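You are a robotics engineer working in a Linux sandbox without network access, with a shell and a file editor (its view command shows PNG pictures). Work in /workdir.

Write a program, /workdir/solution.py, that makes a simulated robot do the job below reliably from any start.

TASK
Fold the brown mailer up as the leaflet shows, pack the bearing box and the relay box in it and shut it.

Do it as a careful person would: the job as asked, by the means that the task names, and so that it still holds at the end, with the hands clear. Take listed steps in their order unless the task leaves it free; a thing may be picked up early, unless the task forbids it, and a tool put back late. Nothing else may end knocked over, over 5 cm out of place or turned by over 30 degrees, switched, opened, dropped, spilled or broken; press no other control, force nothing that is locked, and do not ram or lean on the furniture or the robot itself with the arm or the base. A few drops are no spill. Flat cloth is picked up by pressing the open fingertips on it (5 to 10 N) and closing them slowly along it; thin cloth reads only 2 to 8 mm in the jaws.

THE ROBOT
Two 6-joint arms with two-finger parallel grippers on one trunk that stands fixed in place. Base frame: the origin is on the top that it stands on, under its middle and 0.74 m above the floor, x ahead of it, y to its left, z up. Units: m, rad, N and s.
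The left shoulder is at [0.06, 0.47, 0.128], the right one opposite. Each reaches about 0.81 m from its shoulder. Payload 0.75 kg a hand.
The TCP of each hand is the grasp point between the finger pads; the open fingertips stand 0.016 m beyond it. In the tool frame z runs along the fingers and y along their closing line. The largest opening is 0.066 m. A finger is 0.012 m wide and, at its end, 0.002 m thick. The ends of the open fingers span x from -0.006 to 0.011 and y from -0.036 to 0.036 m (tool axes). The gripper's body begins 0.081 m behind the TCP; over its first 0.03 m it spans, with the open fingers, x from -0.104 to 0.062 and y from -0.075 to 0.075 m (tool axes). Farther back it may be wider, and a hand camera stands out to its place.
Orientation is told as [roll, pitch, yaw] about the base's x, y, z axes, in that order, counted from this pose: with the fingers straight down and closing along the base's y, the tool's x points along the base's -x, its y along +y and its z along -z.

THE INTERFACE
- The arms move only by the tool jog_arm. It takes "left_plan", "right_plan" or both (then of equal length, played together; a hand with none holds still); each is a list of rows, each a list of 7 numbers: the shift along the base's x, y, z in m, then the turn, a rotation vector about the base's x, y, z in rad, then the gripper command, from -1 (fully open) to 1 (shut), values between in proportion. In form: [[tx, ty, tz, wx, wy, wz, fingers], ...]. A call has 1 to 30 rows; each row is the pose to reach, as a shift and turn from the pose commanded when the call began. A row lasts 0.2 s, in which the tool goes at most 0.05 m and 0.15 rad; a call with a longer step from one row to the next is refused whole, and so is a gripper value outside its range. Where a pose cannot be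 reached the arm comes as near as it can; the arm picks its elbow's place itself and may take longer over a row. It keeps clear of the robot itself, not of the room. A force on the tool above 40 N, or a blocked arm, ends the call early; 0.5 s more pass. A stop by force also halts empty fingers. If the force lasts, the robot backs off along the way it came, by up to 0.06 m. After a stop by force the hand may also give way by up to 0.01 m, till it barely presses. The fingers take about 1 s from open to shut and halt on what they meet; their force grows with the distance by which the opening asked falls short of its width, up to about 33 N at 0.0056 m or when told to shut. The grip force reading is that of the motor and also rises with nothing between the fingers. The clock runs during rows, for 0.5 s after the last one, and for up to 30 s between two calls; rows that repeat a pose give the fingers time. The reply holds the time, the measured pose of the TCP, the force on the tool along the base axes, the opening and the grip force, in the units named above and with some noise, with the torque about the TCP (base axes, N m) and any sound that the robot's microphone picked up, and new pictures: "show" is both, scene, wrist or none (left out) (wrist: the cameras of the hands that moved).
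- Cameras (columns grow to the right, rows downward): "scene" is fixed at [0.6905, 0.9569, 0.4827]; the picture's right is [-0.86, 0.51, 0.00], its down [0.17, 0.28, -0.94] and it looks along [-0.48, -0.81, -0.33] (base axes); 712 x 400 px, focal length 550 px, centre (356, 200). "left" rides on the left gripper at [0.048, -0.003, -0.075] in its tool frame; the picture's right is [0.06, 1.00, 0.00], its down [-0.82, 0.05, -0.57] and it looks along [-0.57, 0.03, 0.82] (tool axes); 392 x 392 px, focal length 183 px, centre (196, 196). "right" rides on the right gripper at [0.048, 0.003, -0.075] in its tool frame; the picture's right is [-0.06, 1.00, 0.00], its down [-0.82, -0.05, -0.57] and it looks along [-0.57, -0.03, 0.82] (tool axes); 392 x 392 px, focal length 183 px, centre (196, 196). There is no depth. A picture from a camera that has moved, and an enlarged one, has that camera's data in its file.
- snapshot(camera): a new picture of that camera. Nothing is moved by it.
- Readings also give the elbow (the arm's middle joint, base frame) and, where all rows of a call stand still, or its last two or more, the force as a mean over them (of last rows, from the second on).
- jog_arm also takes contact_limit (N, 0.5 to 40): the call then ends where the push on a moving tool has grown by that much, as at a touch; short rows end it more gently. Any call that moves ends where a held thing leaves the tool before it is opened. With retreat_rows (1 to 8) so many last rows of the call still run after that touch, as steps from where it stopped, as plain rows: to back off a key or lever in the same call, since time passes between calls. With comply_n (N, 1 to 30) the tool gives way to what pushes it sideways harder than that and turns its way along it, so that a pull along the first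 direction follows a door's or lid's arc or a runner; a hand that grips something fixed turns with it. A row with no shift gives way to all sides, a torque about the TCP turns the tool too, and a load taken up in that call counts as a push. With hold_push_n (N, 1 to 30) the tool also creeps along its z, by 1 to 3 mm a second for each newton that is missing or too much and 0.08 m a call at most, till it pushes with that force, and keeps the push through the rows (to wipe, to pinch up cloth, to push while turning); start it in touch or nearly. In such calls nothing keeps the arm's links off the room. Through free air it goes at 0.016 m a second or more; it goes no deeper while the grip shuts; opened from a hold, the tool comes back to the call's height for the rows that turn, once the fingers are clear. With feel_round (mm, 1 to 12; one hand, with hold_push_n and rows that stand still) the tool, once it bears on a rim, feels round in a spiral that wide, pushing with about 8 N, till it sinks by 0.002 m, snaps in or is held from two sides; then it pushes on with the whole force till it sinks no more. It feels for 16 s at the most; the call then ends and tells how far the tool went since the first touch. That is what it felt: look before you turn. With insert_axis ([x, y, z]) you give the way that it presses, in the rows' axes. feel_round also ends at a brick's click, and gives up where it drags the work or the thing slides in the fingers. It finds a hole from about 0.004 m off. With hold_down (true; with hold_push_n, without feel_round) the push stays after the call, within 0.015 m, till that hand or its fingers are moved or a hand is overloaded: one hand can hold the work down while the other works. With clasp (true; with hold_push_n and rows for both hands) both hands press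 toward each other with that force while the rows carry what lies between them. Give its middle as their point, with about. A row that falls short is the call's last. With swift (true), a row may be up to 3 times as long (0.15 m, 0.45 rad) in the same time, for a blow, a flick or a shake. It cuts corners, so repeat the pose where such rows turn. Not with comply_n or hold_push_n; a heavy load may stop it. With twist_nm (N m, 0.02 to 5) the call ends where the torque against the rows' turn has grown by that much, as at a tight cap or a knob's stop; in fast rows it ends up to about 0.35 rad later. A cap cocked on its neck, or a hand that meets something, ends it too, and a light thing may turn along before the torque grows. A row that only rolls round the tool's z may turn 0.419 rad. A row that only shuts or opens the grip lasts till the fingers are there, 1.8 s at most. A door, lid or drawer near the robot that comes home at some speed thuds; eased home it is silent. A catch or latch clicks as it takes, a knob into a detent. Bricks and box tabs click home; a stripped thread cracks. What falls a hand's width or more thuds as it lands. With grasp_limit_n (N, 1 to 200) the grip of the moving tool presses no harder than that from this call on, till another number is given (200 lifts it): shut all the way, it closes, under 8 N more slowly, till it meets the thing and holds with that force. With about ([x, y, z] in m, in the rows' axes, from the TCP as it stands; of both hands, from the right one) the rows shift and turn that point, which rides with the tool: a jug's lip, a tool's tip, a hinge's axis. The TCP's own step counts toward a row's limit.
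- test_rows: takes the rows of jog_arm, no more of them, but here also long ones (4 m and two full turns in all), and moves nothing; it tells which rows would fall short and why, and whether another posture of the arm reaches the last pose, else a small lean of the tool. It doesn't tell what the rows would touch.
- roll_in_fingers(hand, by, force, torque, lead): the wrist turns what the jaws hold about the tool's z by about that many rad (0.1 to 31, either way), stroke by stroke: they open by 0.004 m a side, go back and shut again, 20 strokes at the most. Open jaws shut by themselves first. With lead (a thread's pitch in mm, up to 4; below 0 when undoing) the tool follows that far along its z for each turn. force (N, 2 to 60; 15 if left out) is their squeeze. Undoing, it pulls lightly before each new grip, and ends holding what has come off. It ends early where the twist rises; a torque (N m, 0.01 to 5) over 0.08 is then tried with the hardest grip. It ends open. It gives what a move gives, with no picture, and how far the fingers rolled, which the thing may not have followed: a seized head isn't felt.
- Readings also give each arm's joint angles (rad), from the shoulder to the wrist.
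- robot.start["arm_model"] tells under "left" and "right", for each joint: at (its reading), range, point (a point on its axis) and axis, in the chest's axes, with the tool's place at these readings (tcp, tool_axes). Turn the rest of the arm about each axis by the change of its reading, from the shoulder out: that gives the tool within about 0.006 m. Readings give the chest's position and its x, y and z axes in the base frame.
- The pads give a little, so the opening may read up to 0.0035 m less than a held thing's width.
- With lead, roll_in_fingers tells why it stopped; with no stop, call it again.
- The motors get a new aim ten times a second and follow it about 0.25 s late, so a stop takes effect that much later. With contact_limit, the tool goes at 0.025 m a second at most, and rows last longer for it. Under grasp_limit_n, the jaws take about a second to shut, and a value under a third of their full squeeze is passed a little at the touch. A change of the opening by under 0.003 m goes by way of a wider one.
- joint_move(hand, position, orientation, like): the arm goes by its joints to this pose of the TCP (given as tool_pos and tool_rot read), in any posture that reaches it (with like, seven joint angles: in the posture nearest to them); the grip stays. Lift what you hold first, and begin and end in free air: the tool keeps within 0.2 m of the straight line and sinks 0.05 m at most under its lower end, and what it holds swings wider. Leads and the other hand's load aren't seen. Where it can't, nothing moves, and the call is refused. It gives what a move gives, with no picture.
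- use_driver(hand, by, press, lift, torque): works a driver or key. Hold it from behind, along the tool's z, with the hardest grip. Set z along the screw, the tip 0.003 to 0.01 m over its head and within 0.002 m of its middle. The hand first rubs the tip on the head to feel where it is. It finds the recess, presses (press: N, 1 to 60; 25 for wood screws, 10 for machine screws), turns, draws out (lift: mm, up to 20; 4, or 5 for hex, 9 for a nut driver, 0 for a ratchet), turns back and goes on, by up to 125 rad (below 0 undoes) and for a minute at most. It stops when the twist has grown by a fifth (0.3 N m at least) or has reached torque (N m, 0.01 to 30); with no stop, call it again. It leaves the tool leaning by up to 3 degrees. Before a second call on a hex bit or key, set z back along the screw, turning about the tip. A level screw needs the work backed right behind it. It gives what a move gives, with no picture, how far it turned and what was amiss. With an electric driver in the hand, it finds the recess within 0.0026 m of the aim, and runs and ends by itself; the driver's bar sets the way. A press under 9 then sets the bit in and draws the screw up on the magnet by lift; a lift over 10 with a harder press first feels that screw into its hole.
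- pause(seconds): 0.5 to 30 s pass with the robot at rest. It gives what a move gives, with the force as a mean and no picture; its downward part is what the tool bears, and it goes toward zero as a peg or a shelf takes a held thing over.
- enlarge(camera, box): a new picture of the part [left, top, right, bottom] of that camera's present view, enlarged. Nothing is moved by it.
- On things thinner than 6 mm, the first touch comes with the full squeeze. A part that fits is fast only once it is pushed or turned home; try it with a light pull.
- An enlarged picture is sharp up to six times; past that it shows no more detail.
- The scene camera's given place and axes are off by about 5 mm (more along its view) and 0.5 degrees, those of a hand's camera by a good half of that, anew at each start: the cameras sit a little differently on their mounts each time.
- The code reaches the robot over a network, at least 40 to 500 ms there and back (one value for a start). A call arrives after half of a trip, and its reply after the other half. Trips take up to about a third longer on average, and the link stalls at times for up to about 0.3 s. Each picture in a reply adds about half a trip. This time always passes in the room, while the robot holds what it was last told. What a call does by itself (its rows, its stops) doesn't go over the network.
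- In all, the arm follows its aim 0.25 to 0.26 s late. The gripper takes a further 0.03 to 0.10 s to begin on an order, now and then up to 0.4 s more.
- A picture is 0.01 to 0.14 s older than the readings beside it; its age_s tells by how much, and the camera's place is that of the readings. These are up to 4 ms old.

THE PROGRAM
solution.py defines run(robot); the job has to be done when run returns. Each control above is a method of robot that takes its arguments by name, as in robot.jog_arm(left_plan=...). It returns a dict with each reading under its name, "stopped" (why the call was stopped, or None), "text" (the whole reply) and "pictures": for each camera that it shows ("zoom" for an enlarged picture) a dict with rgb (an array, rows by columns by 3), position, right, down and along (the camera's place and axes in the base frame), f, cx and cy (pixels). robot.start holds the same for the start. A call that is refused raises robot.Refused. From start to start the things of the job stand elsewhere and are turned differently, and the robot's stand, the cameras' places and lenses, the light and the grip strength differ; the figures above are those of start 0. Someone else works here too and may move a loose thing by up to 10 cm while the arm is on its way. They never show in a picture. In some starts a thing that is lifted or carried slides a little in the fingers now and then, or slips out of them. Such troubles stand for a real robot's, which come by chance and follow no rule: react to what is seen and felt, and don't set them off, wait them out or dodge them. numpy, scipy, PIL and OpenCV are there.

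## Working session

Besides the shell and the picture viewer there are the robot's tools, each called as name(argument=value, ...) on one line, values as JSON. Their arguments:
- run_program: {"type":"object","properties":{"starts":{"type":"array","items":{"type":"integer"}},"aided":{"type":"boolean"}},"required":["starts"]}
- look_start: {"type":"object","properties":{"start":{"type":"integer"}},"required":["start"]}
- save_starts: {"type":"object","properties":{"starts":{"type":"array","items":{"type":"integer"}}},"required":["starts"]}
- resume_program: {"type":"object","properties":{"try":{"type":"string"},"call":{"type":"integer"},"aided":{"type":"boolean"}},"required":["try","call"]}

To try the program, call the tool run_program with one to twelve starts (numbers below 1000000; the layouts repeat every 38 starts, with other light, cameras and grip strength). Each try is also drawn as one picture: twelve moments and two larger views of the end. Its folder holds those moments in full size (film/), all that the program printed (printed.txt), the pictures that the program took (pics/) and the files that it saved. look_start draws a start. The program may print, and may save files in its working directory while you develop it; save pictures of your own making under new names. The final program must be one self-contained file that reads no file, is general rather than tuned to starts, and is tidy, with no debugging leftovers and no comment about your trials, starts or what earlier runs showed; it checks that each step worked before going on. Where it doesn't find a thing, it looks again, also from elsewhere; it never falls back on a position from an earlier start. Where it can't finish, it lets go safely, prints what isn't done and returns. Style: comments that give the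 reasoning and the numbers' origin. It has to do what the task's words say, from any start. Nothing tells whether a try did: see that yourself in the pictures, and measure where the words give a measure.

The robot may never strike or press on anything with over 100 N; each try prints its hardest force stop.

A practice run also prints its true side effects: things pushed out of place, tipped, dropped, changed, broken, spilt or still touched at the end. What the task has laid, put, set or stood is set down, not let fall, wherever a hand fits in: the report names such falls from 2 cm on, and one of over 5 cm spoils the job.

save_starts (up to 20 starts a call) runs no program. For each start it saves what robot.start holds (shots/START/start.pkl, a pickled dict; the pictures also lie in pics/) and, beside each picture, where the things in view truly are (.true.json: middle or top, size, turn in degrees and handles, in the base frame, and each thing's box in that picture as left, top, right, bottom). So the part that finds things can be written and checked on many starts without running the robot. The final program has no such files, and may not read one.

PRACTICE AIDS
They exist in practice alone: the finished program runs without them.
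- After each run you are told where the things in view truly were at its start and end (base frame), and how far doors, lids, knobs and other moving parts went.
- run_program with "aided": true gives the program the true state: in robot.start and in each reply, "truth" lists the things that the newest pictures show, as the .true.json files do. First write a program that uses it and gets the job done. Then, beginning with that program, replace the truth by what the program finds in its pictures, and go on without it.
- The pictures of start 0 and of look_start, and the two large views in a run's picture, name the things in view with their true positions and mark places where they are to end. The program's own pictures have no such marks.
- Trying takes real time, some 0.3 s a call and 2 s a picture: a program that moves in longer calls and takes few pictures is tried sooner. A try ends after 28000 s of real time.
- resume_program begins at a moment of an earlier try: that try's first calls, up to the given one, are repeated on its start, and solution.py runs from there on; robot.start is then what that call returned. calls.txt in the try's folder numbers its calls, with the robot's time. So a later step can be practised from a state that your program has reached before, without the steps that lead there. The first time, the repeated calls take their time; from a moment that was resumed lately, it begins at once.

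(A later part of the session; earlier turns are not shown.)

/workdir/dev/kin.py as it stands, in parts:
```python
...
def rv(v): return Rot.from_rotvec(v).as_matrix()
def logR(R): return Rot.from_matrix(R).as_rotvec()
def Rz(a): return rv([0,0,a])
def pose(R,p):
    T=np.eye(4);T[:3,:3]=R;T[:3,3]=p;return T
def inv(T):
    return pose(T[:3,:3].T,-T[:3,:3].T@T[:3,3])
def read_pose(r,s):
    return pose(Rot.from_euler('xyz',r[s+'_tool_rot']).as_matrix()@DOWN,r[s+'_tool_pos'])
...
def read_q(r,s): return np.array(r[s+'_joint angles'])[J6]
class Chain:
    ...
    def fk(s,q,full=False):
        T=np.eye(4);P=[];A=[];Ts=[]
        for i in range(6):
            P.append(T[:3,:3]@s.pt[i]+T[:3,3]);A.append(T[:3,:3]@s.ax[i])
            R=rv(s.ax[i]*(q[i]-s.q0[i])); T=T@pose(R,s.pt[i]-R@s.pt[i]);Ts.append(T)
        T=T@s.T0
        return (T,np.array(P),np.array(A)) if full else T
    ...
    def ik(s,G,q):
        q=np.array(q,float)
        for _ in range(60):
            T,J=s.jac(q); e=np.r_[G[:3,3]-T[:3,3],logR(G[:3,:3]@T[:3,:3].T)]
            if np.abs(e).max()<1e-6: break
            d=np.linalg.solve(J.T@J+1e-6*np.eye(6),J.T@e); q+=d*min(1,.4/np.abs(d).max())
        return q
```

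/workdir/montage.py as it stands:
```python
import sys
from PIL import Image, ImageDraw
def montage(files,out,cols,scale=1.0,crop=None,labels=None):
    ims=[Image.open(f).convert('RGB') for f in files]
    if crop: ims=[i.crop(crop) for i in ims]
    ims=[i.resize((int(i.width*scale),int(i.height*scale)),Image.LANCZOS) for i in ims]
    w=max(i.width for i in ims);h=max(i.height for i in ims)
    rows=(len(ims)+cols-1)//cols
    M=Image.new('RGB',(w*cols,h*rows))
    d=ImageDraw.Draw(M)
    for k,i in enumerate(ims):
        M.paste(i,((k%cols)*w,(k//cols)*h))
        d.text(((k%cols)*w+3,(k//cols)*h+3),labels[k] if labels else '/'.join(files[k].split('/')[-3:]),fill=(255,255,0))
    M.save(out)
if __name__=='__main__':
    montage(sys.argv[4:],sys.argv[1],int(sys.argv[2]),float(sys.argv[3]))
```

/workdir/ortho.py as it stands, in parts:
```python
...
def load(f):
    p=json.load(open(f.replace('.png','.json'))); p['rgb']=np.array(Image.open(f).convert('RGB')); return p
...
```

View /workdir/pics/m1.png

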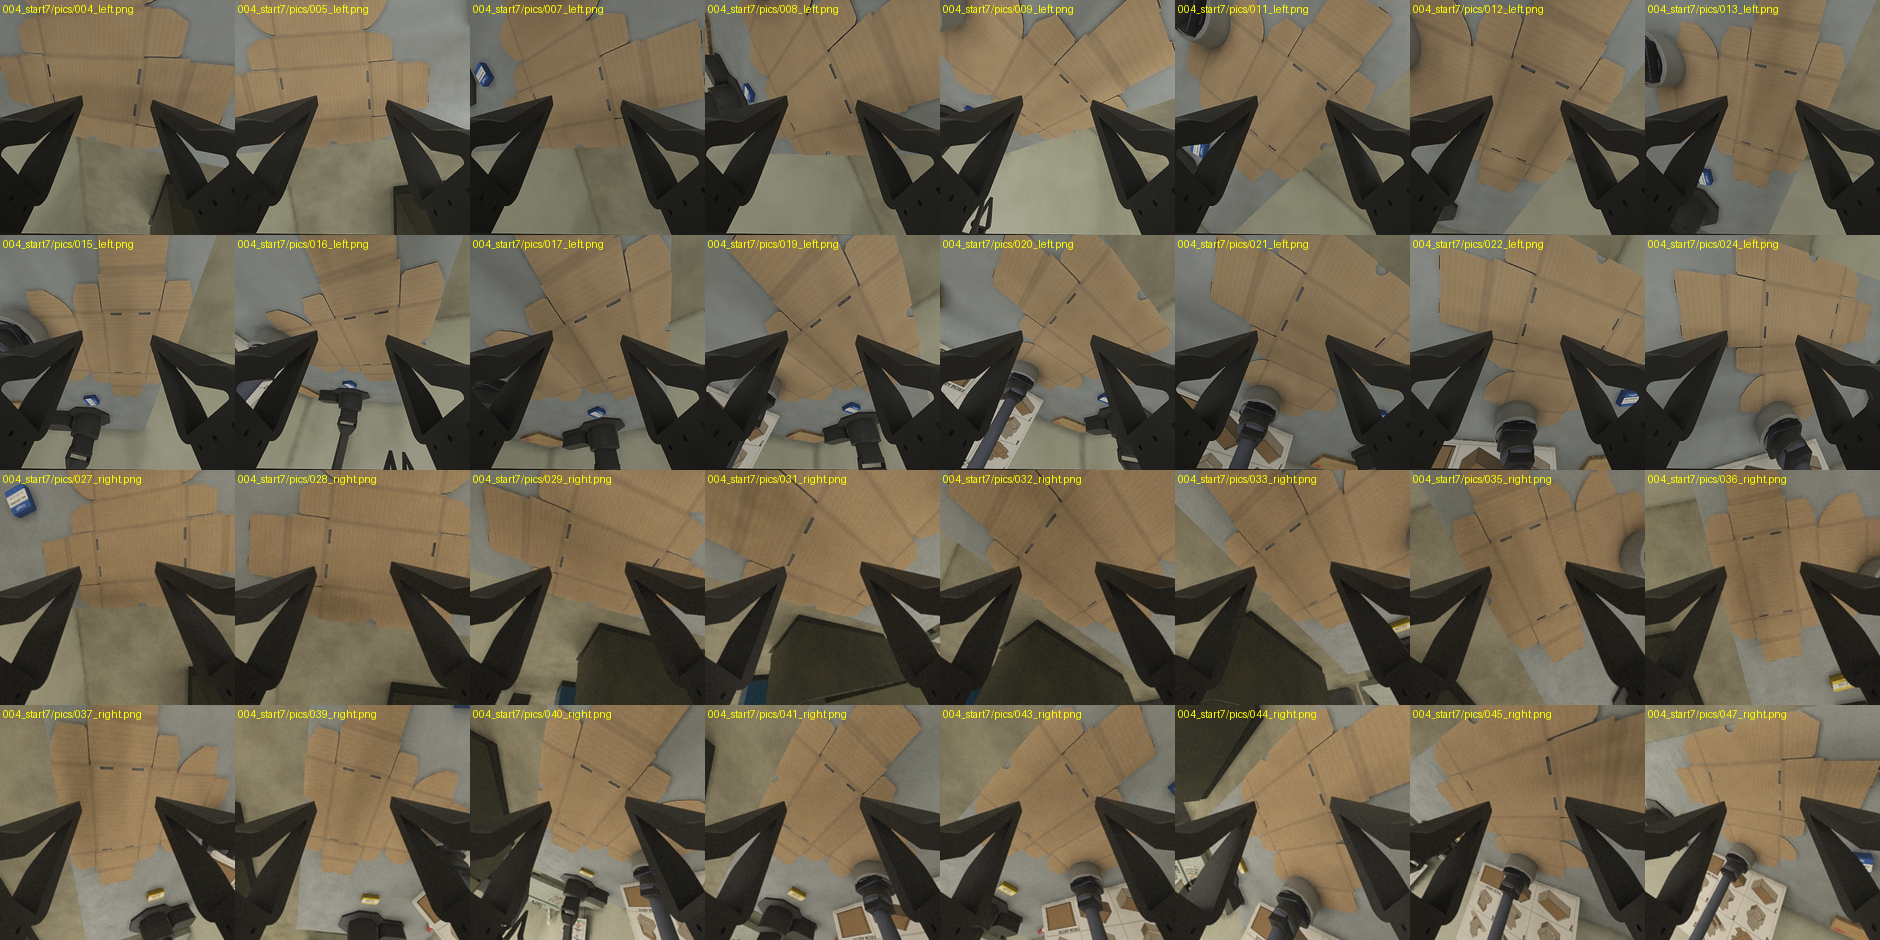

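```bash
cd /workdir; R=runs/004_start7; python3 montage.py pics/m1.png 2 2.4 $R/pics/013_left.png $R/pics/037_right.png; python3 - <<'EOF'
import sys; sys.path.insert(0,'/workdir/dev')
from kin import *
import pickle
np.set_printoptions(precision=1,suppress=True,linewidth=200)
L=pickle.load(open('/workdir/runs/004_start7/log.pkl','rb'))
s=L[0][2]; ch={k:Chain(s,k) for k in('left','right')}
print([k for k in L[1][2]]); print(len(L[1][2]['truth']))
for k,G,r in L[1:20]:
    T=read_pose(r,k);q=read_q(r,k);F=ch[k].fk(q); qc=ch[k].ik(G,q)
    print(k[0],'%.1f'%r['wall'],'rd-cmd',(T[:3,3]-G[:3,3])*1e3,'fk-rd',(F[:3,3]-T[:3,3])*1e3,logR(F[:3,:3]@T[:3,:3].T)*1e3,'dq',(q-qc)*1e3, 'F',np.array(r[k+'_mean force']))
for k,G,r in L[2:4]+L[-2:]:
    p=r['pictures'][k];T=read_pose(r,k)
    C=pose(np.array([p['right'],p['down'],p['along']]).T,p['position']); print(k,np.round((inv(T)@C)[:3],4).tolist())
EOF
```

```text
['stopped', 'text', 'time_s', 'left_tool_pos', 'left_tool_rot', 'left_force', 'left_mean force', 'left_moment', 'left_grip_width', 'left_grip_force', 'left_joint angles', 'left_elbow', 'right_tool_pos', 'right_tool_rot', 'right_force', 'right_mean force', 'right_moment', 'right_grip_width', 'right_grip_force', 'right_joint angles', 'right_elbow', "right joints allow a turn about the tool's z of", 'chest position', 'chest axes', 'truth', 'pictures', 'wall']
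16
r 2.6 rd-cmd [2.2 2.8 0.6] fk-rd [ 0.4 -0.1  0.2] [ 1.1 -0.9 -0.4] dq [ -0.2  18.8 -20.2   3.   11.9  -1.8] F [8.3 5.9 3.2]
l 2.7 rd-cmd [-2.2  4.1 -3.1] fk-rd [-0.2  0.   0.1] [-0.2 -0.6 -1.6] dq [  3.5   3.7  -0.6 -14.   22.3  17.1] F [  6.9 -13.    0.3]Traceback (most recent call last):
  File "<stdin>", line 10, in <module>
KeyError: 'left_mean force'
```

View /workdir/pics/m1.png

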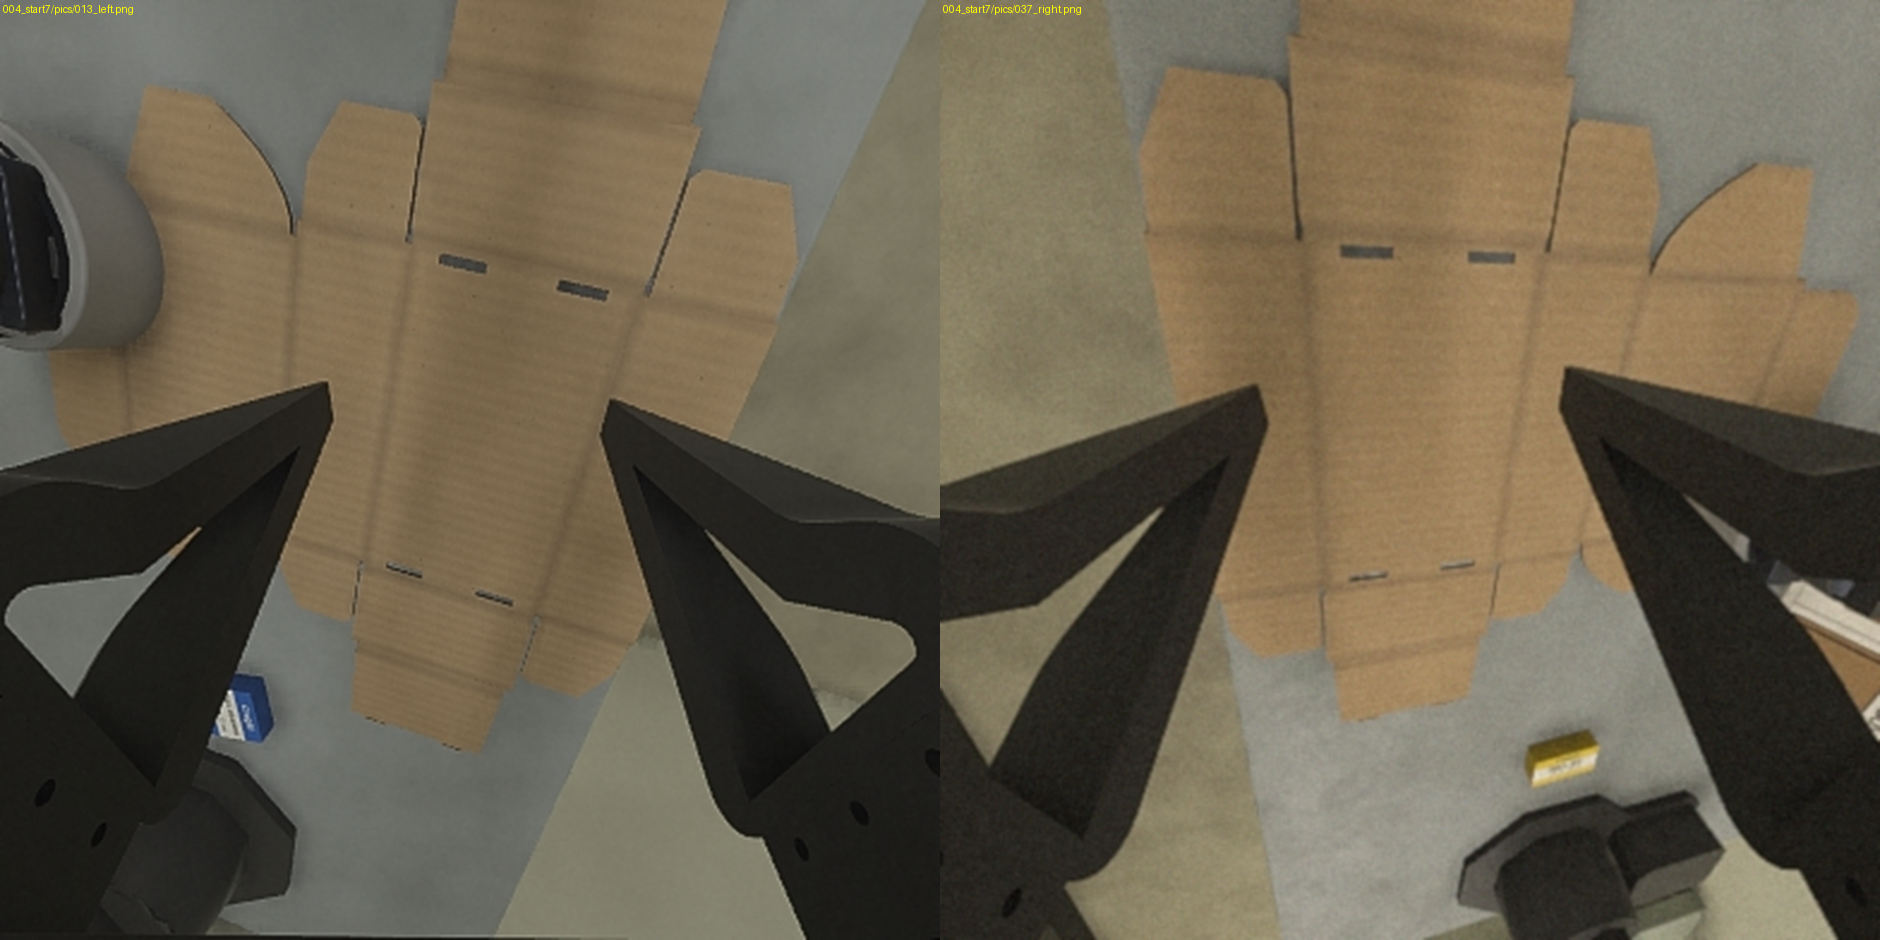

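```bash
cd /workdir; cat > dev/blank.py <<'EOF'
from kin import *
import cv2
from scipy.ndimage import map_coordinates
from scipy.optimize import least_squares
TH=3.
def mir(h): return h+[(-x,y) for x,y in h[::-1]]
PAN={'floor':(None,None,None,mir([(93.3,-54),(93.3,54)])),
 'front':('floor',(0,-54),(-1,0),mir([(4,-103.2),(8,-106),(11,-113.5),(90.5,-113.5),(90.5,-54)])),
 'back':('floor',(0,54),(1,0),mir([(90.5,54),(90.5,113)])),
 'lid':('back',(0,113),(1,0),mir([(83,113),(83,218.5)])),
 'flap':('lid',(0,218),(1,0),mir([(78,218),(78,249),(76.5,257),(72,264.5),(65,269.5),(56,271.5)]))}
for s,n in((1,'+'),(-1,'-')):
    f=lambda P:[(s*x,y) for x,y in P][::s]
    PAN['fear'+n]=('front',(s*89.9,0),(0,-s),f([(90,-57.5),(90,-111.5),(116,-110),(140.7,-96),(140.7,-61.5),(136.7,-57.5)]))
    PAN['bear'+n]=('back',(s*89.9,0),(0,-s),f([(90,57.5),(136.7,57.5),(140.7,61.5),(140.7,95.5),(116,109.5),(90,111)]))
    PAN['wing'+n]=('lid',(s*82.3,0),(0,-s),f([(82.3,116),(90,117),(101,121.8),(112,130.5),(123,144),(133,160),(133,194),(82.3,212)]))
    PAN['outer'+n]=('floor',(s*93.3,0),(0,-s),f([(93.3,-54.5),(102,-55.7),(153,-55.7),(153,55.7),(102,55.7),(93.3,54.5)]))
    PAN['top'+n]=('outer'+n,(s*152.3,0),(0,-s),f([(152.3,-51.8),(159.1,-51.5),(159.1,51.5),(152.3,51.8)]))
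    PAN['inner'+n]=('top'+n,(s*159.1,0),(0,-s),f([(159.1,-51.5),(217.5,-48.6),(217.5,48.6),(159.1,51.5)]))
SLOTS=[[(sx*87.3+a,sy*28.5+b) for a,b in[(-2.25,-11.4),(-2.25,11.4),(2.25,11.4),(2.25,-11.4)]] for sx in(1,-1) for sy in(1,-1)]
def inside(p):
    return any(cv2.pointPolygonTest(np.float32(v[3]),(float(p[0]),float(p[1])),False)>=0 for v in PAN.values())
def outline(step=5):
    P=[];N=[];W=[]
    for n,poly in [(n,v[3]) for n,v in PAN.items()]+[('slot',s) for s in SLOTS]:
        poly=np.array(poly,float)
        for a,b in zip(poly,np.roll(poly,-1,0)):
            L=np.linalg.norm(b-a);t=(b-a)/L;nn=np.array([t[1],-t[0]]);k=int(L//step)
            for u in (np.arange(k)+.5)/max(k,1):
                p=a+(b-a)*u
                if n.startswith('inner') and abs(p[0])>217 and 16<abs(p[1])<41: continue
                if n=='slot' or not(inside(p+nn*1) or inside(p+nn*4)): P.append(p);N.append(nn);W.append(n)
    return np.array(P),np.array(N),np.array(W)
def campose(p): return pose(Rot.from_matrix(np.array([p['right'],p['down'],p['along']]).T).as_matrix(),p['position'])
def project(p,C,X):
    d=(X-C[:3,3])@C[:3,:3]
    return d[...,:2]/np.maximum(d[...,2:],1e-3)*p['f']+[p['cx']-.5,p['cy']-.5]
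def sample(im,uv):
    return cv2.remap(im,uv[...,0].astype(np.float32),uv[...,1].astype(np.float32),cv2.INTER_LINEAR,borderMode=cv2.BORDER_CONSTANT,borderValue=0)
OP,ON,OW=outline(4)
def cardness(rgb):
    f=cv2.GaussianBlur(rgb.astype(np.float32),(0,0),.7)+4
    return np.log(f[...,0]/f[...,1]),f
def edges(p,C,X,Xn,w,thr):
    c,f=cardness(p['rgb']); im=p['rgb'].astype(np.float32)
    uv=project(p,C,X);t=project(p,C,X+np.cross(Xn,[0,0,1])*1e-3)-uv;t/=np.linalg.norm(t,axis=1)[:,None]+1e-9
    n=np.c_[t[:,1],-t[:,0]]; n*=np.sign(((project(p,C,X+Xn*1e-3)-uv)*n).sum(1))[:,None]
    s=np.arange(-w-3,w+3.01,.25); S=uv[:,None]+n[:,None]*s[None,:,None]
    cc=sample(c,S); col=sample(im,S)
    card=(cc>thr)&(col[...,0]>60); out=[]
    for i in range(len(X)):
        tr=np.nonzero(card[i,12:-13]&~card[i,13:-12])[0]+12
        tr=[j for j in tr if card[i,j-12:j].all() and col[i,j+12].sum()>170]
        if not tr: continue
        j=min(tr,key=lambda j:abs(s[j]))
        d=np.linalg.norm(col[i,j-12:j+9]-col[i,j-12:j-8].mean(0),axis=1); h=d.max()*.5
        k=np.argmax(d>h)
        if k<1 or h<8: continue
        out.append((i,s[j-12+k-1]+.25*(h-d[k-1])/(d[k]-d[k-1])))
    I=np.array([o[0] for o in out],int);o=np.array([o[1] for o in out])
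    return I,uv[I]+n[I]*o[:,None],n[I]
def fitcam(p,M,C0):
    X=np.c_[OP,np.full(len(OP),TH)]*1e-3@M[:3,:3].T+M[:3,3]; Xn=np.c_[ON,0*ON[:,0]]@M[:3,:3].T
    c,f=cardness(p['rgb']); thr=np.percentile(c[f[...,0]>70],85)-.11
    C=C0.copy()
    for w in(25,20,12,8,5,3,3):
        I,U,n=edges(p,C,X,Xn,w,thr)
        mk=lambda x:pose(rv(x[3:])@C[:3,:3],C[:3,3]+x[:3])
        fn=lambda x:((project(p,mk(x),X[I])-U)*n).sum(1)
        r=least_squares(fn,np.zeros(6),loss='cauchy',f_scale=w/8,x_scale=[.001]*3+[.005]*3); e=r.fun;C=mk(r.x)
    return C,I,U,n,e,X
EOF
cat > dev/cal1.py <<'EOF'
from blank import *
import pickle,sys
from PIL import Image
np.set_printoptions(precision=1,suppress=True,linewidth=200)
L=pickle.load(open(sys.argv[1]+'/log.pkl','rb'))
s=L[0][2]; ch={k:Chain(s,k) for k in('left','right')}
m=[t for t in s['truth'] if t['name']=='brown mailer'][0]
M=pose(Rz(np.radians(m['yaw']-.4)),[*m['centre'][:2],0])
out=[];ims=[]
for k,G,r in L[1:]:
    if k not in r['pictures']: continue
    p=r['pictures'][k];T=read_pose(r,k);q=read_q(r,k);qc=ch[k].ik(G,q); C0=campose(p)
    C,I,U,n,e,X=fitcam(p,M,C0); Tt=C@inv(C0)@T
    qt=ch[k].ik(Tt,q);q=ch[k].ik(T,q)
    print(k[0],len(I),'%.2f'%(1.48*np.median(abs(e))),'true-rd',(Tt[:3,3]-T[:3,3])*1e3,np.degrees(logR(Tt[:3,:3]@T[:3,:3].T)),'dq',((qt-q)*1e3).round().astype(int),'rd-cmd',((q-qc)*1e3).round().astype(int),(T[:3,3]-G[:3,3])*1e3)
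    out.append(dict(k=k,q=q,qc=qc,T=T,C0=C0,C=C,I=I,U=U,n=n,e=e,p={a:p[a] for a in('f','cx','cy')}))
    im=cv2.resize(p['rgb'],None,fx=2,fy=2)
    for u in project(p,C,X): cv2.circle(im,tuple(int(v) for v in np.clip((u+.5)*2,-9,9999)),1,(255,0,0),-1)
    ims.append(im)
print((inv(out[0]['T'])@out[0]['C0']).round(4).tolist(),(inv(out[-1]['T'])@out[-1]['C0']).round(4).tolist())
pickle.dump((s,M,out),open(sys.argv[1]+'/fit.pkl','wb'))
Image.fromarray(np.hstack([ims[7],ims[24]])).save('/workdir/pics/m1.png')
EOF
cd dev; python3 cal1.py ../runs/004_start7
```

```text
l 203 0.24 true-rd [-0.8  7.5  3.6] [ 2.2  1.  -0.7] dq [ -6   0 -18 -11  62   6] rd-cmd [  3   4  -1 -14  22  18] [-2.2  4.1 -3.1]
l 193 0.31 true-rd [ 0.7 11.7 -2.4] [ 4.5  1.9 -0.2] dq [  -8  160 -299   39  210   88] rd-cmd [   6  -13  -17   44 -124   69] [-14.9  15.6 -11.2]
l 236 0.22 true-rd [-0.2  9.3  5.3] [ 1.7  1.3 -1. ] dq [-12  -4 -13  -9  60   2] rd-cmd [ -18 -137  307   77 -248  -84] [-13.4  17.5 -20. ]
l 205 0.20 true-rd [-1.1  9.1  4.3] [ 0.9  1.6 -1.3] dq [-17  -5  -4 -10  56  -1] rd-cmd [ -35  -92  253  163 -177 -160] [-14.1  18.8 -16.3]
l 227 0.22 true-rd [ 1.  11.6 -0.9] [ 2.2  0.8 -0.2] dq [-15 -11   7   1  47 -13] rd-cmd [ -30  -93  211  132 -216 -111] [-11.3  17.3 -17.2]
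l 255 0.20 true-rd [ 5.1 12.   7. ] [ 2.4  0.7 -0.6] dq [-14  17 -51  -4  79   2] rd-cmd [-32   8  -4 142 -92  69] [-13.7  16.6 -15.7]
l 210 0.20 true-rd [ 4.5 11.7  5.9] [ 2.2  0.6 -0.1] dq [-14  -8  -2  -8  52 -11] rd-cmd [ -34 -156  362  118 -258  -21] [-13.3  18.2 -24.7]
l 251 0.22 true-rd [ 5.  14.7  6.3] [ 2.2  0.5 -0.1] dq [-16 -90 165 -18 -31 -30] rd-cmd [-39  21 -25 159 -74  79] [-11.   11.8 -18.7]
l 242 0.26 true-rd [ 5.8 13.1  3. ] [ 2.1  0.8 -0.1] dq [-23  -9   1  -1  49 -21] rd-cmd [ -58  -71  171  158 -109  -73] [-11.3  18.1 -19. ]
l 251 0.23 true-rd [ 4.5 12.   0.8] [ 1.6  1.5 -0.8] dq [-30   0  -6   2  57 -27] rd-cmd [ -72   -9   92  198   15 -172] [-12.7  18.7 -17.5]
l 244 0.23 true-rd [ 8.3 12.7  2.3] [2.2 0.8 0.1] dq [-28  -6  -2   4  50 -28] rd-cmd [ -57  -51  107  183  -31 -120] [-13.7  22.3 -12.4]
l 221 0.20 true-rd [ 8.5 11.7  2.1] [2.3 1.  0. ] dq [-30   1 -12   5  57 -29] rd-cmd [ -52   -1   56  172   26 -117] [-13.   18.6 -20.1]
l 242 0.21 true-rd [ 9.6 10.   4.5] [ 2.3  1.2 -0.2] dq [-27  18 -42  -2  73 -20] rd-cmd [-35  10  37 116  79 -35] [-15.3  17.8 -14.2]
l 211 0.22 true-rd [11.   9.4  4.8] [2.6 0.9 0.5] dq [-28  12 -35   0  68 -26] rd-cmd [-32  15  16 126  82 -46] [-13.9  18.7 -16.6]
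l 212 0.27 true-rd [11.8  9.8  3.6] [2.5 0.4 0.6] dq [-31   1 -19   8  55 -38] rd-cmd [ -25   28  -13  159  105 -100] [-14.1  18.4 -20.9]
l 270 0.20 true-rd [13.3  9.9  2.2] [2.4 0.  0.9] dq [-38  -4 -13  28  47 -60] rd-cmd [ -10   12  -32  264  129 -227] [-14.1  18.1 -16.1]
r 166 0.33 true-rd [ 1.5 -3.3 -4.6] [-2.8 -1.3  0.1] dq [ 10  13 -12 -42  18  20] rd-cmd [ 2  4 -3 -6 11  1] [-0.4 -1.6 -0.8]
r 146 0.32 true-rd [ 1.3 -3.2 -5. ] [-2.9 -1.2  0.4] dq [ 11  15 -15 -42  18  24] rd-cmd [ 0 21 -4 -3 15  1] [-0.9 -2.1 -7.4]
r 159 0.27 true-rd [ 4.6 -1.8 -3.1] [-2.1 -1.5 -0.1] dq [  7  17 -15 -39  19  18] rd-cmd [ -3  22 -17   4  17  -5] [ 0.8  1.3 -4.1]
r 143 0.28 true-rd [ 3.1 -1.7 -5.1] [-1.9 -0.5  0.5] dq [  3  20 -13 -31  14  11] rd-cmd [  2  19 -20 -11  22   9] [ 0.8  0.9 -2.3]
r 154 0.31 true-rd [ 4.5 -1.5 -2.5] [-1.8 -1.6 -0.1] dq [  7  15 -13 -39  16  20] rd-cmd [-1 -5 -1  4 13 -3] [-1.2 -2.   2.5]
r 164 0.24 true-rd [ 4.5 -2.2 -3.3] [-1.7 -1.5 -0. ] dq [  6  12  -5 -38   8  16] rd-cmd [ 3 16 -9 -1 14  2] [-1.1  0.7 -3.5]
r 231 0.26 true-rd [ 2.1 -1.9 -2.7] [-2.4 -1.8 -0.2] dq [ 11  12 -13 -40  15  22] rd-cmd [ 1  5 -3  2 10  8] [-1.2 -0.7 -0.7]
r 238 0.31 true-rd [ 2.6 -1.6 -1.5] [-1.7 -2.2 -0.6] dq [  9   9  -6 -39  10  21] rd-cmd [ -1  40 -16   8  19  -4] [ -0.6   1.2 -12.8]
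r 264 0.25 true-rd [ 2.4 -2.  -3.1] [-2.2 -1.5 -0.1] dq [ 10  12 -10 -38  12  21] rd-cmd [  1  25 -13   1  20   9] [-0.9 -0.  -6.7]
r 259 0.29 true-rd [ 3.3 -2.1 -2.4] [-1.5 -1.6 -0.5] dq [  8   8  -1 -35   5  20] rd-cmd [ -6  26 -16   9  21  -8] [ 0.9  0.3 -5.9]
r 231 0.25 true-rd [ 2.4 -0.6 -3.8] [-1.3 -0.9  0.2] dq [  7  13  -3 -32   2  16] rd-cmd [ -9  14 -16   8  26 -19] [ 1.9 -0.9 -1.1]
r 223 0.28 true-rd [ 4.  -0.5 -1.7] [-1.3 -1.3 -0.4] dq [  6  14  -9 -32  11  17] rd-cmd [ -8   0  -5  10  23 -14] [-0.  -3.8  0.7]
r 234 0.29 true-rd [ 2.9 -1.3 -2.2] [-1.6 -1.4 -0.4] dq [  9  12  -7 -35  12  21] rd-cmd [ -4   1  -6   7  26 -16] [-1.1 -3.5  1.1]
r 230 0.28 true-rd [ 3.8  2.5 -0.9] [-0.4 -1.4  0.2] dq [  2  16  -4 -40  -1  23] rd-cmd [ -7   8 -20  44  25 -55] [ 0.6 -0.4  0.4]
r 210 0.26 true-rd [-2.5 -0.1 -5.2] [-1.6  0.1  1.1] dq [ 11  15  -7 -26  12  12] rd-cmd [  2 -12   4 -18  29  16] [-4.8 -4.9  0.7]
r 280 0.26 true-rd [-2.5 -1.3 -5.5] [-1.8  0.1  0.8] dq [ 12  11  -2 -30  11  15] rd-cmd [  3   9   0 -12  30  12] [-4.7 -3.3 -5.5]
[[0.0582, -0.817, -0.5737, 0.047], [0.9983, 0.048, 0.0329, -0.0013], [0.0006, -0.5747, 0.8184, -0.0757], [0.0, 0.0, 0.0, 1.0]] [[-0.0591, -0.8168, -0.5739, 0.049], [0.9982, -0.0486, -0.0337, 0.002], [-0.0004, -0.5749, 0.8182, -0.0762], [0.0, 0.0, 0.0, 1.0]]
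```

View /workdir/pics/m1.png

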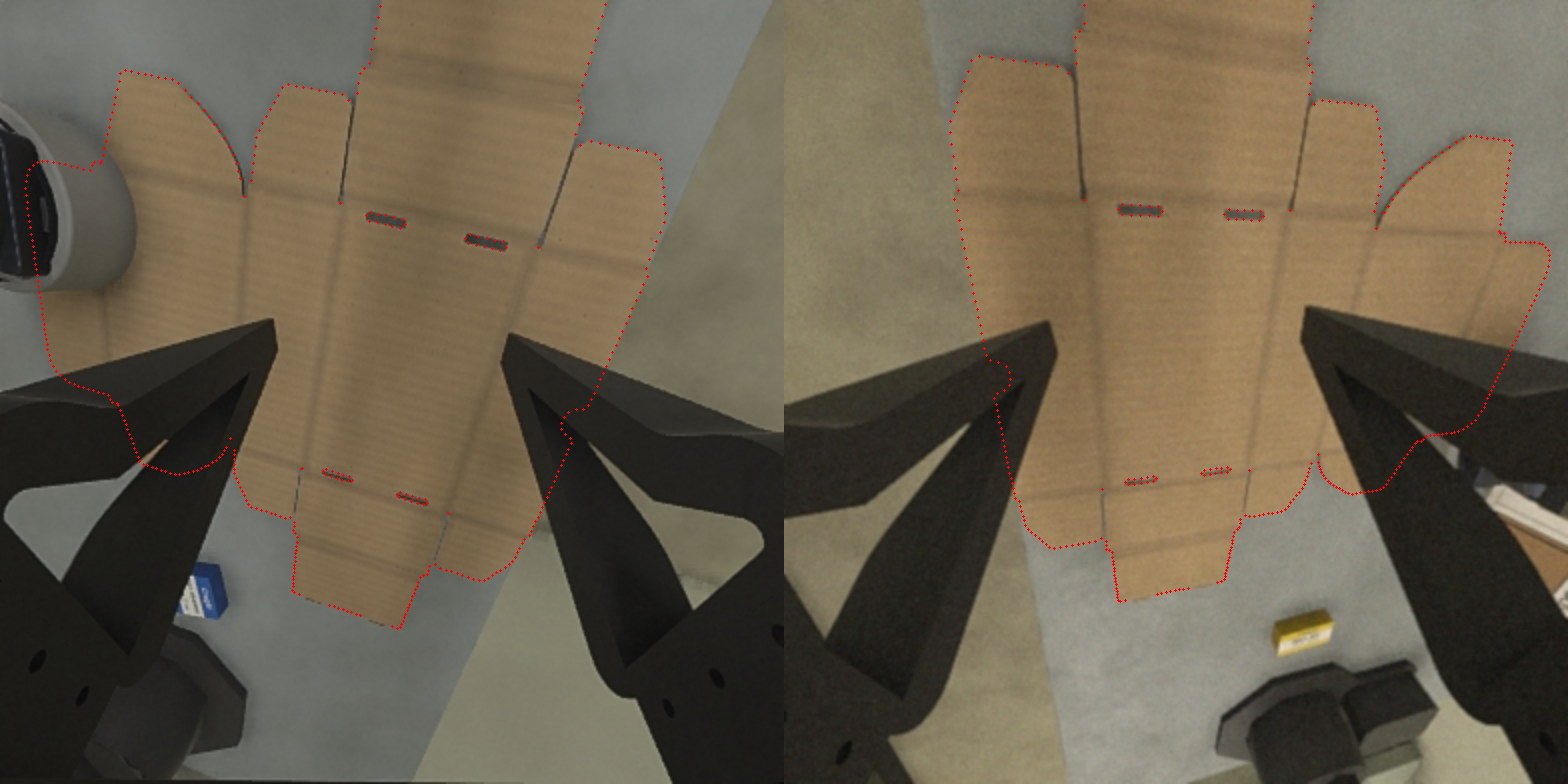

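```bash
cd /workdir/dev; cat > cal2.py <<'EOF'
from blank import *
import pickle,sys
np.set_printoptions(precision=1,suppress=True,linewidth=200)
s,M,out=pickle.load(open(sys.argv[1]+'/fit.pkl','rb'))
X=np.c_[OP,np.full(len(OP),TH)]*1e-3@M[:3,:3].T+M[:3,3]
def grav(ch,q):
    T,P,A=ch.fk(q,True)
    ms=[(1,.8,(P[1]+P[2])/2+(P[2]-P[1])*.2),(2,.75,(P[2]+P[4])/2),(5,.9,P[4]+T[:3,2]*.09-T[:3,0]*.01)]
    return np.array([sum(np.cross(c-P[i],[0,0,-9.81*m])@A[i] for j,m,c in ms if j>=i) for i in range(6)])
for k in('left','right'):
    ch=Chain(s,k);O=[o for o in out if o['k']==k]
    for o in O: o['g']=grav(ch,o['q']);o['F']=inv(ch.fk(o['q']))@o['C0']
    for name,sig in(('off',[.05]*6+[1e-6]*13),('off+mount',[.05]*6+[.002]*3+[.005]*3+[1e-6]*7),('+grav',[.05]*6+[.002]*3+[.005]*3+[.05]*6+[1e-6]),('+f',[.05]*6+[.002]*3+[.005]*3+[.05]*6+[.02])):
        sig=np.array(sig)
        def cam(o,x): return ch.fk(o['q']+x[:6]+x[12:18]*o['g'])@o['F']@pose(rv(x[9:12]),x[6:9])
        def fn(y):
            x=y*sig
            return np.concatenate([((project(dict(o['p'],f=o['p']['f']*(1+x[18])),cam(o,x),X[o['I']])-o['U'])*o['n']).sum(1)[abs(o['e'])<.8] for o in O]+[y])
        r=least_squares(fn,np.zeros(19));x=r.x*sig
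        E=np.array([((cam(o,x)-o['C'])@inv(o['C0'])@o['T'])[:3,3] for o in O])*1e3
        print(k,name,'rms px %.3f'%r.fun.std(),x*1e3,'tcp err',E.mean(0),E.std(0))
    print(np.array([o['g'] for o in O]).mean(0),np.array([o['g'] for o in O]).std(0))
EOF
python3 cal2.py ../runs/004_start7
```

```text
left off rms px 2.413 [-12.3  -2.8 -12.4 -13.9  60.   -3.9   0.   -0.   -0.    0.    0.    0.    0.   -0.   -0.   -0.    0.    0.   -0. ] tcp err [-1.6 -0.3  1.2] [3.  1.7 1.9]
left off+mount rms px 1.475 [-15.   18.3 -24.4  -2.3  57.2 -12.9  -0.4  -3.1  -7.3  -9.2   5.7   1.2  -0.   -0.   -0.   -0.    0.    0.    0. ] tcp err [-0.4  0.4  0.2] [0.6 1.2 2. ]
left +grav rms px 1.369 [-14.9  28.6  41.5  -3.4  57.  -10.   -0.8  -2.3  -8.7  -9.5   6.    5.    0.   -0.8 -18.5 -15.5   4.5  30.8  -0. ] tcp err [-0.3  0.   0.3] [0.6 1.1 1.9]
left +f rms px 1.361 [-14.5  30.4  41.8  -4.3  57.2  -9.5  -0.8  -1.8  -7.4  -8.5   6.1   5.2  -0.   -0.7 -18.9 -17.3   5.4  66.4  -9.9] tcp err [-0.4 -0.9 -1.2] [0.7 1.1 1.8]
[ 0.   7.4  3.7 -0.1  0.1  0. ] [0.  1.4 0.1 0.1 0.1 0. ]
right off rms px 1.026 [ 15.1  13.9 -12.2 -43.6  16.7  27.7  -0.    0.    0.   -0.   -0.   -0.    0.   -0.    0.   -0.    0.    0.    0. ] tcp err [-1.3  0.7  0.8] [1.1 0.4 1. ]
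right off+mount rms px 0.491 [  8.9   6.3  -6.9 -38.2  17.4  17.9  -0.3  -0.5   2.8  -3.8  -1.7   1.5   0.   -0.    0.   -0.    0.    0.    0. ] tcp err [-0.4 -0.5 -0. ] [0.3 0.7 0.7]
right +grav rms px 0.369 [  9.5  14.9 -13.3 -38.6  19.3  20.1  -0.1  -0.5   2.4  -3.9  -2.4  -0.1   0.   -0.9   0.8  -1.8   2.5  16.3  -0. ] tcp err [-0.4 -0.1  0.2] [0.4 0.5 0.3]
right +f rms px 0.368 [  9.6  15.2 -14.6 -38.6  19.3  20.2  -0.1  -0.4   2.8  -3.6  -2.4  -0.   -0.   -0.9   1.1  -1.6   2.4  23.8  -2.5] tcp err [-0.4  0.1 -0.3] [0.3 0.6 0.3]
[ 0.   6.2  3.6 -0.1  0.  -0. ] [0.  1.6 0.1 0.1 0.2 0. ]
```

```bash
cd /workdir/dev; cat > fw.py <<'EOF'
from blank import *
import pickle,glob,os,time
np.set_printoptions(precision=1,suppress=True,linewidth=200)
TIP=np.array([.0025,0,.016])
def grav(ch,q):
    T,P,A=ch.fk(q,True)
    ms=[(1,.8,(P[1]+P[2])/2+(P[2]-P[1])*.2),(2,.75,(P[2]+P[4])/2),(5,.9,P[4]+T[:3,2]*.09-T[:3,0]*.01)]
    return np.array([sum(np.cross(c-P[i],[0,0,-9.81*m])@A[i] for j,m,c in ms if j>=i) for i in range(6)])
class Hand:
    def __init__(s,start,k):
        s.k=k;s.ch=Chain(start,k);s.off=np.zeros(6);s.mount=np.eye(4);s.gap=66.;s.side=1
        s.read(start); s.sync()
    def sag(s,q): return np.array([0,.012,-.008,0,.016,0])
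    def read(s,r):
        s.Tr=read_pose(r,s.k);s.q=s.ch.ik(s.Tr,read_q(r,s.k))
        if abs(s.q-read_q(r,s.k)).max()>.02: s.q=read_q(r,s.k)
        s.F=np.array(r.get(s.k+'_mean force',r[s.k+'_force']));s.width=r[s.k+'_grip_width']*1e3
    def sync(s):
        s.cmd=s.ch.fk(s.q-s.sag(s.q)); s.aim=s.true()
    def true(s): return s.ch.fk(s.q+s.off)
    def command(s,T):
        q=s.ch.ik(T,s.q+s.off); return s.ch.fk(q-s.off-s.sag(q))
def ori(side,spin=0,out=0,back=0):
    R=rv(np.radians([-back,out,0]))@Rz(np.radians(spin))@np.diag([1.,-1,-1])
    return R if side>0 else np.diag([-1.,1,1])@R@np.diag([1.,-1,1])
def blend(A,B,t):
    R=rv(logR(B[:3,:3]@A[:3,:3].T)*t)@A[:3,:3]
    a=A[:3,3]+A[:3,:3]@TIP;b=B[:3,3]+B[:3,:3]@TIP
    return pose(R,a+(b-a)*t-R@TIP)
NAMES={'front wall':'front','back wall':'back','lid':'lid','tuck flap':'flap'}
for a,b in(('right','+'),('left','-')):
    for c,d in(('front ear','fear'),('back ear','bear'),('lid wing','wing'),('outer wall','outer'),('wall top','top'),('inner wall','inner')): NAMES[a+' '+c]=d+b
class Rig:
    def __init__(s,robot):
        s.robot=robot;st=robot.start;s.n=0;s.r=st
        s.H={k:Hand(st,k) for k in('left','right')};s.scene=dict(st['pictures']['scene']);s.scene.pop('rgb')
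        s.ang={};s.things={};s.note(st);s.M=s.Mt.copy();s.sides()
    def sides(s):
        for h in s.H.values(): h.side=int(np.sign(s.M[:3,0]@(h.ch.pt[0]-s.M[:3,3])))
        s.P,s.N=sorted(s.H.values(),key=lambda h:-h.side)
    def __getstate__(s): return {k:v for k,v in s.__dict__.items() if k not in('robot','r')}
    def note(s,r):
        s.fresh=[]
        for t in r.get('truth',[]):
            n=t['name'].replace('brown mailer ','')
            if n in NAMES: s.ang[NAMES[n]]=t['now'];s.fresh.append(NAMES[n])
            else: s.things[n]=t
            if n=='brown mailer': s.Mt=pose(Rz(np.radians(t['yaw'])),[*t['centre'][:2],0])
    def call(s,name,**kw):
        r=getattr(s.robot,name)(**kw);s.n+=1;s.note(r)
        if 'left_tool_pos' in r:
            s.r=r
            for h in s.H.values(): h.read(r)
        return r
    def mark(s,name):
        r=s.call('pause',seconds=.5)
        pickle.dump(s,open('state_%s_%d.pkl'%(name,s.n),'wb'));print('MARK',name,s.n,r['time_s'])
    def T(s,h,x,y,z,spin=0,out=0,back=0,gap=None,at=(0,0,0)):
        R=s.M[:3,:3]@ori(h.side,spin,out,back)
        p=s.M[:3,:3]@np.array([x*h.side,y,z])*1e-3+s.M[:3,3]
        return pose(R,p-R@(TIP+np.array(at)*[1e-3,1e-3*h.side,1e-3])),gap
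    def where(s,h,at=(0,0,0),T=None):
        T=inv(s.M)@(h.true() if T is None else T); return (T[:3,3]+T[:3,:3]@(TIP+np.array(at)*[1e-3,1e-3*h.side,1e-3]))*[1e3*h.side,1e3,1e3]
    def move(s,plans,v=25,w=.13,hold=0,show='none',say=None,**kw):
        seq={}
        for h,way in plans.items():
            A=h.aim;g=h.gap;L=[]
            for wp in way:
                B,g2=wp if isinstance(wp[0],np.ndarray) else s.T(h,*wp)
                g2=g if g2 is None else g2
                n=int(max(np.linalg.norm(B[:3,3]-A[:3,3])*1e3/v,np.linalg.norm(logR(B[:3,:3]@A[:3,:3].T))/w,abs(g2-g)/14)*.999)+1
                L+=[(blend(A,B,t),g+(g2-g)*t) for t in np.arange(1,n+1)/n];A=B;g=g2
            seq[h]=L
        n=max(map(len,seq.values()))+hold
        for h in seq: seq[h]+=[seq[h][-1]]*(n-len(seq[h]))
        for i in range(0,n,30):
            a={};last={}
            for h,L in seq.items():
                rows=[]
                for T,g in L[i:i+30]:
                    C=h.command(T);rows.append([*(C[:3,3]-h.cmd[:3,3]),*logR(C[:3,:3]@h.cmd[:3,:3].T),float(np.clip(1-g/33,-1,1))])
                a[h.k+'_plan']=np.round(rows,6).tolist();last[h]=(C,T,g)
            r=s.call('jog_arm',show=show if i+30>=n else 'none',**a,**kw)
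            for h in seq: h.cmd,h.aim,h.gap=last[h]
            extra=[l for l in r['text'].split('\n') if l.split(':')[0] not in r]
            with open('log.pkl','ab') as f: pickle.dump((s.n,a,{h.k:(h.cmd,h.off) for h in s.H.values()},{k:x for k,x in r.items() if k!='pictures'}),f)
            if r['stopped'] or extra: print('  !!',s.n,r['stopped'],extra)
            if r['stopped']:
                for h in seq: h.sync()
                break
        if say is not None: s.say(say,list(plans))
        return r
    def say(s,t,hs=()):
        D=inv(s.M)@s.Mt
        print(s.n,t,*['%s%s aim%s F%s w%.0f'%('+-'[h.side<0],s.where(h),s.where(h,T=h.aim).round().astype(int),(s.M[:3,:3].T@h.F*[h.side,1,1]).round().astype(int),h.width) for h in hs],'|',' '.join('%s=%d'%(k,s.ang[k]) for k in sorted(s.fresh) if s.ang[k]),'| M',(D[:2,3]*1e3).round().astype(int),'%.0f'%np.degrees(logR(D[:3,:3])[2]),'t%s'%s.things['brown mailer'].get('tilt'))
    def zoom(s,at=(0,30,40),r=190,name=None):
        p=s.scene;C=campose(p);X=s.M[:3,:3]@np.array(at)*1e-3+s.M[:3,3];u,v=project(p,C,X);w=r*1e-3*p['f']/np.linalg.norm(X-C[:3,3])
        z=s.call('enlarge',camera='scene',box=[int(max(0,u-w)),int(max(0,v-w*.56)),int(min(712,u+w)),int(min(400,v+w*.56))])
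        return z['pictures']['zoom']
    def calibrate(s):
        obs=[]
        for wp in[(170,0,130,70,5,-10),(130,10,100,40,25,15),(150,0,120,0,0,0),(130,-10,80,-35,20,-20),(150,0,110,-70,15,5)]:
            r=s.move({s.P:[wp],s.N:[wp]},hold=2,show='wrist')
            for h in s.H.values():
                p=r['pictures'][h.k];C0=campose(p);C,I,U,n,e,X=fitcam(p,s.M,C0);ok=abs(e)<.8
                obs.append(dict(h=h,q=h.q,F=inv(h.Tr)@C0,I=I[ok],U=U[ok],n=n[ok],p=p))
        X0=np.c_[OP,np.full(len(OP),TH)]*1e-3
        sig=np.array(([.015,.015,.015,.05,.05,.05]+[.002]*3+[.005]*3)*2+[.003,.003,.01])
        def un(y):
            x=y*sig;return {h:(x[12*i:12*i+6],pose(rv(x[12*i+9:12*i+12]),x[12*i+6:12*i+9])) for i,h in enumerate(s.H.values())},s.M@pose(Rz(x[26]),[x[24],x[25],0])
        def fn(y):
            c,M=un(y);X=X0@M[:3,:3].T+M[:3,3]
            return np.concatenate([((project(o['p'],o['h'].ch.fk(o['q']+c[o['h']][0])@o['F']@c[o['h']][1],X[o['I']])-o['U'])*o['n']).sum(1) for o in obs]+[y*2])
        r=least_squares(fn,np.zeros(27));c,s.M=un(r.x)
        for h in c:
            h.off,h.mount=c[h];h.aim=h.true();print(h.k,h.off*1e3,h.mount[:3,3]*1e3)
        print('cal rms %.2f'%r.fun.std(),[len(o['I']) for o in obs])
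def resume(robot,path):
    s=pickle.load(open(glob.glob('/workdir/runs/'+path)[0],'rb'));s.robot=robot;s.r=robot.start;s.note(robot.start)
    for h in s.H.values(): h.read(robot.start)
    return s
EOF
cd ..; cat > solution.py <<'EOF'
import sys; sys.path.insert(0,'/workdir/dev')
from fw import *
def run(robot):
    g=Rig(robot);P,N=g.P,g.N
    g.calibrate()
    g.move({P:[(200,0,80,0,15,0,66)],N:[(200,0,80,0,15,0,66)]},say='park')
    g.mark('cal')
    S=[]
    c=inv(g.M)@np.r_[g.scene['position'],1]; d=c[:3]*1e3-[220,-60,160]; az=np.degrees(np.arctan2(d[1],d[0]));el=np.degrees(np.arcsin(d[2]/np.linalg.norm(d)))
    u=-el*d[:2]/np.linalg.norm(d[:2])
    for spin,gap in((az,66),(az,0),(az+90,0)):
        g.move({P:[(250,-90,100,spin,u[0],u[1],gap)]},hold=3,say='pose')
        at=g.where(P,(0,0,-70))
        S.append((g.zoom(at,190),P.true(),P.width))
    pickle.dump(S,open('fingers.pkl','wb'))
    g.move({P:[(200,0,80,0,0,0,0),(130,0,20,0,0,0,0)],N:[(130,0,20,0,0,0,66)]},say='over')
    for z in(12,8,5,3,1,-2,-5,-8,-12,-8,-4,0,4,8,-8):
        g.move({P:[(130,0,z)],N:[(130,0,z)]},hold=2,say='z')
    g.call('snapshot',camera=P.k)
    for x,y in((130,10),(130,20),(130,0),(140,0),(130,0)):
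        g.move({P:[(x,y,-8)]},hold=2,say='xy')
EOF
```

```text
(no output)
```

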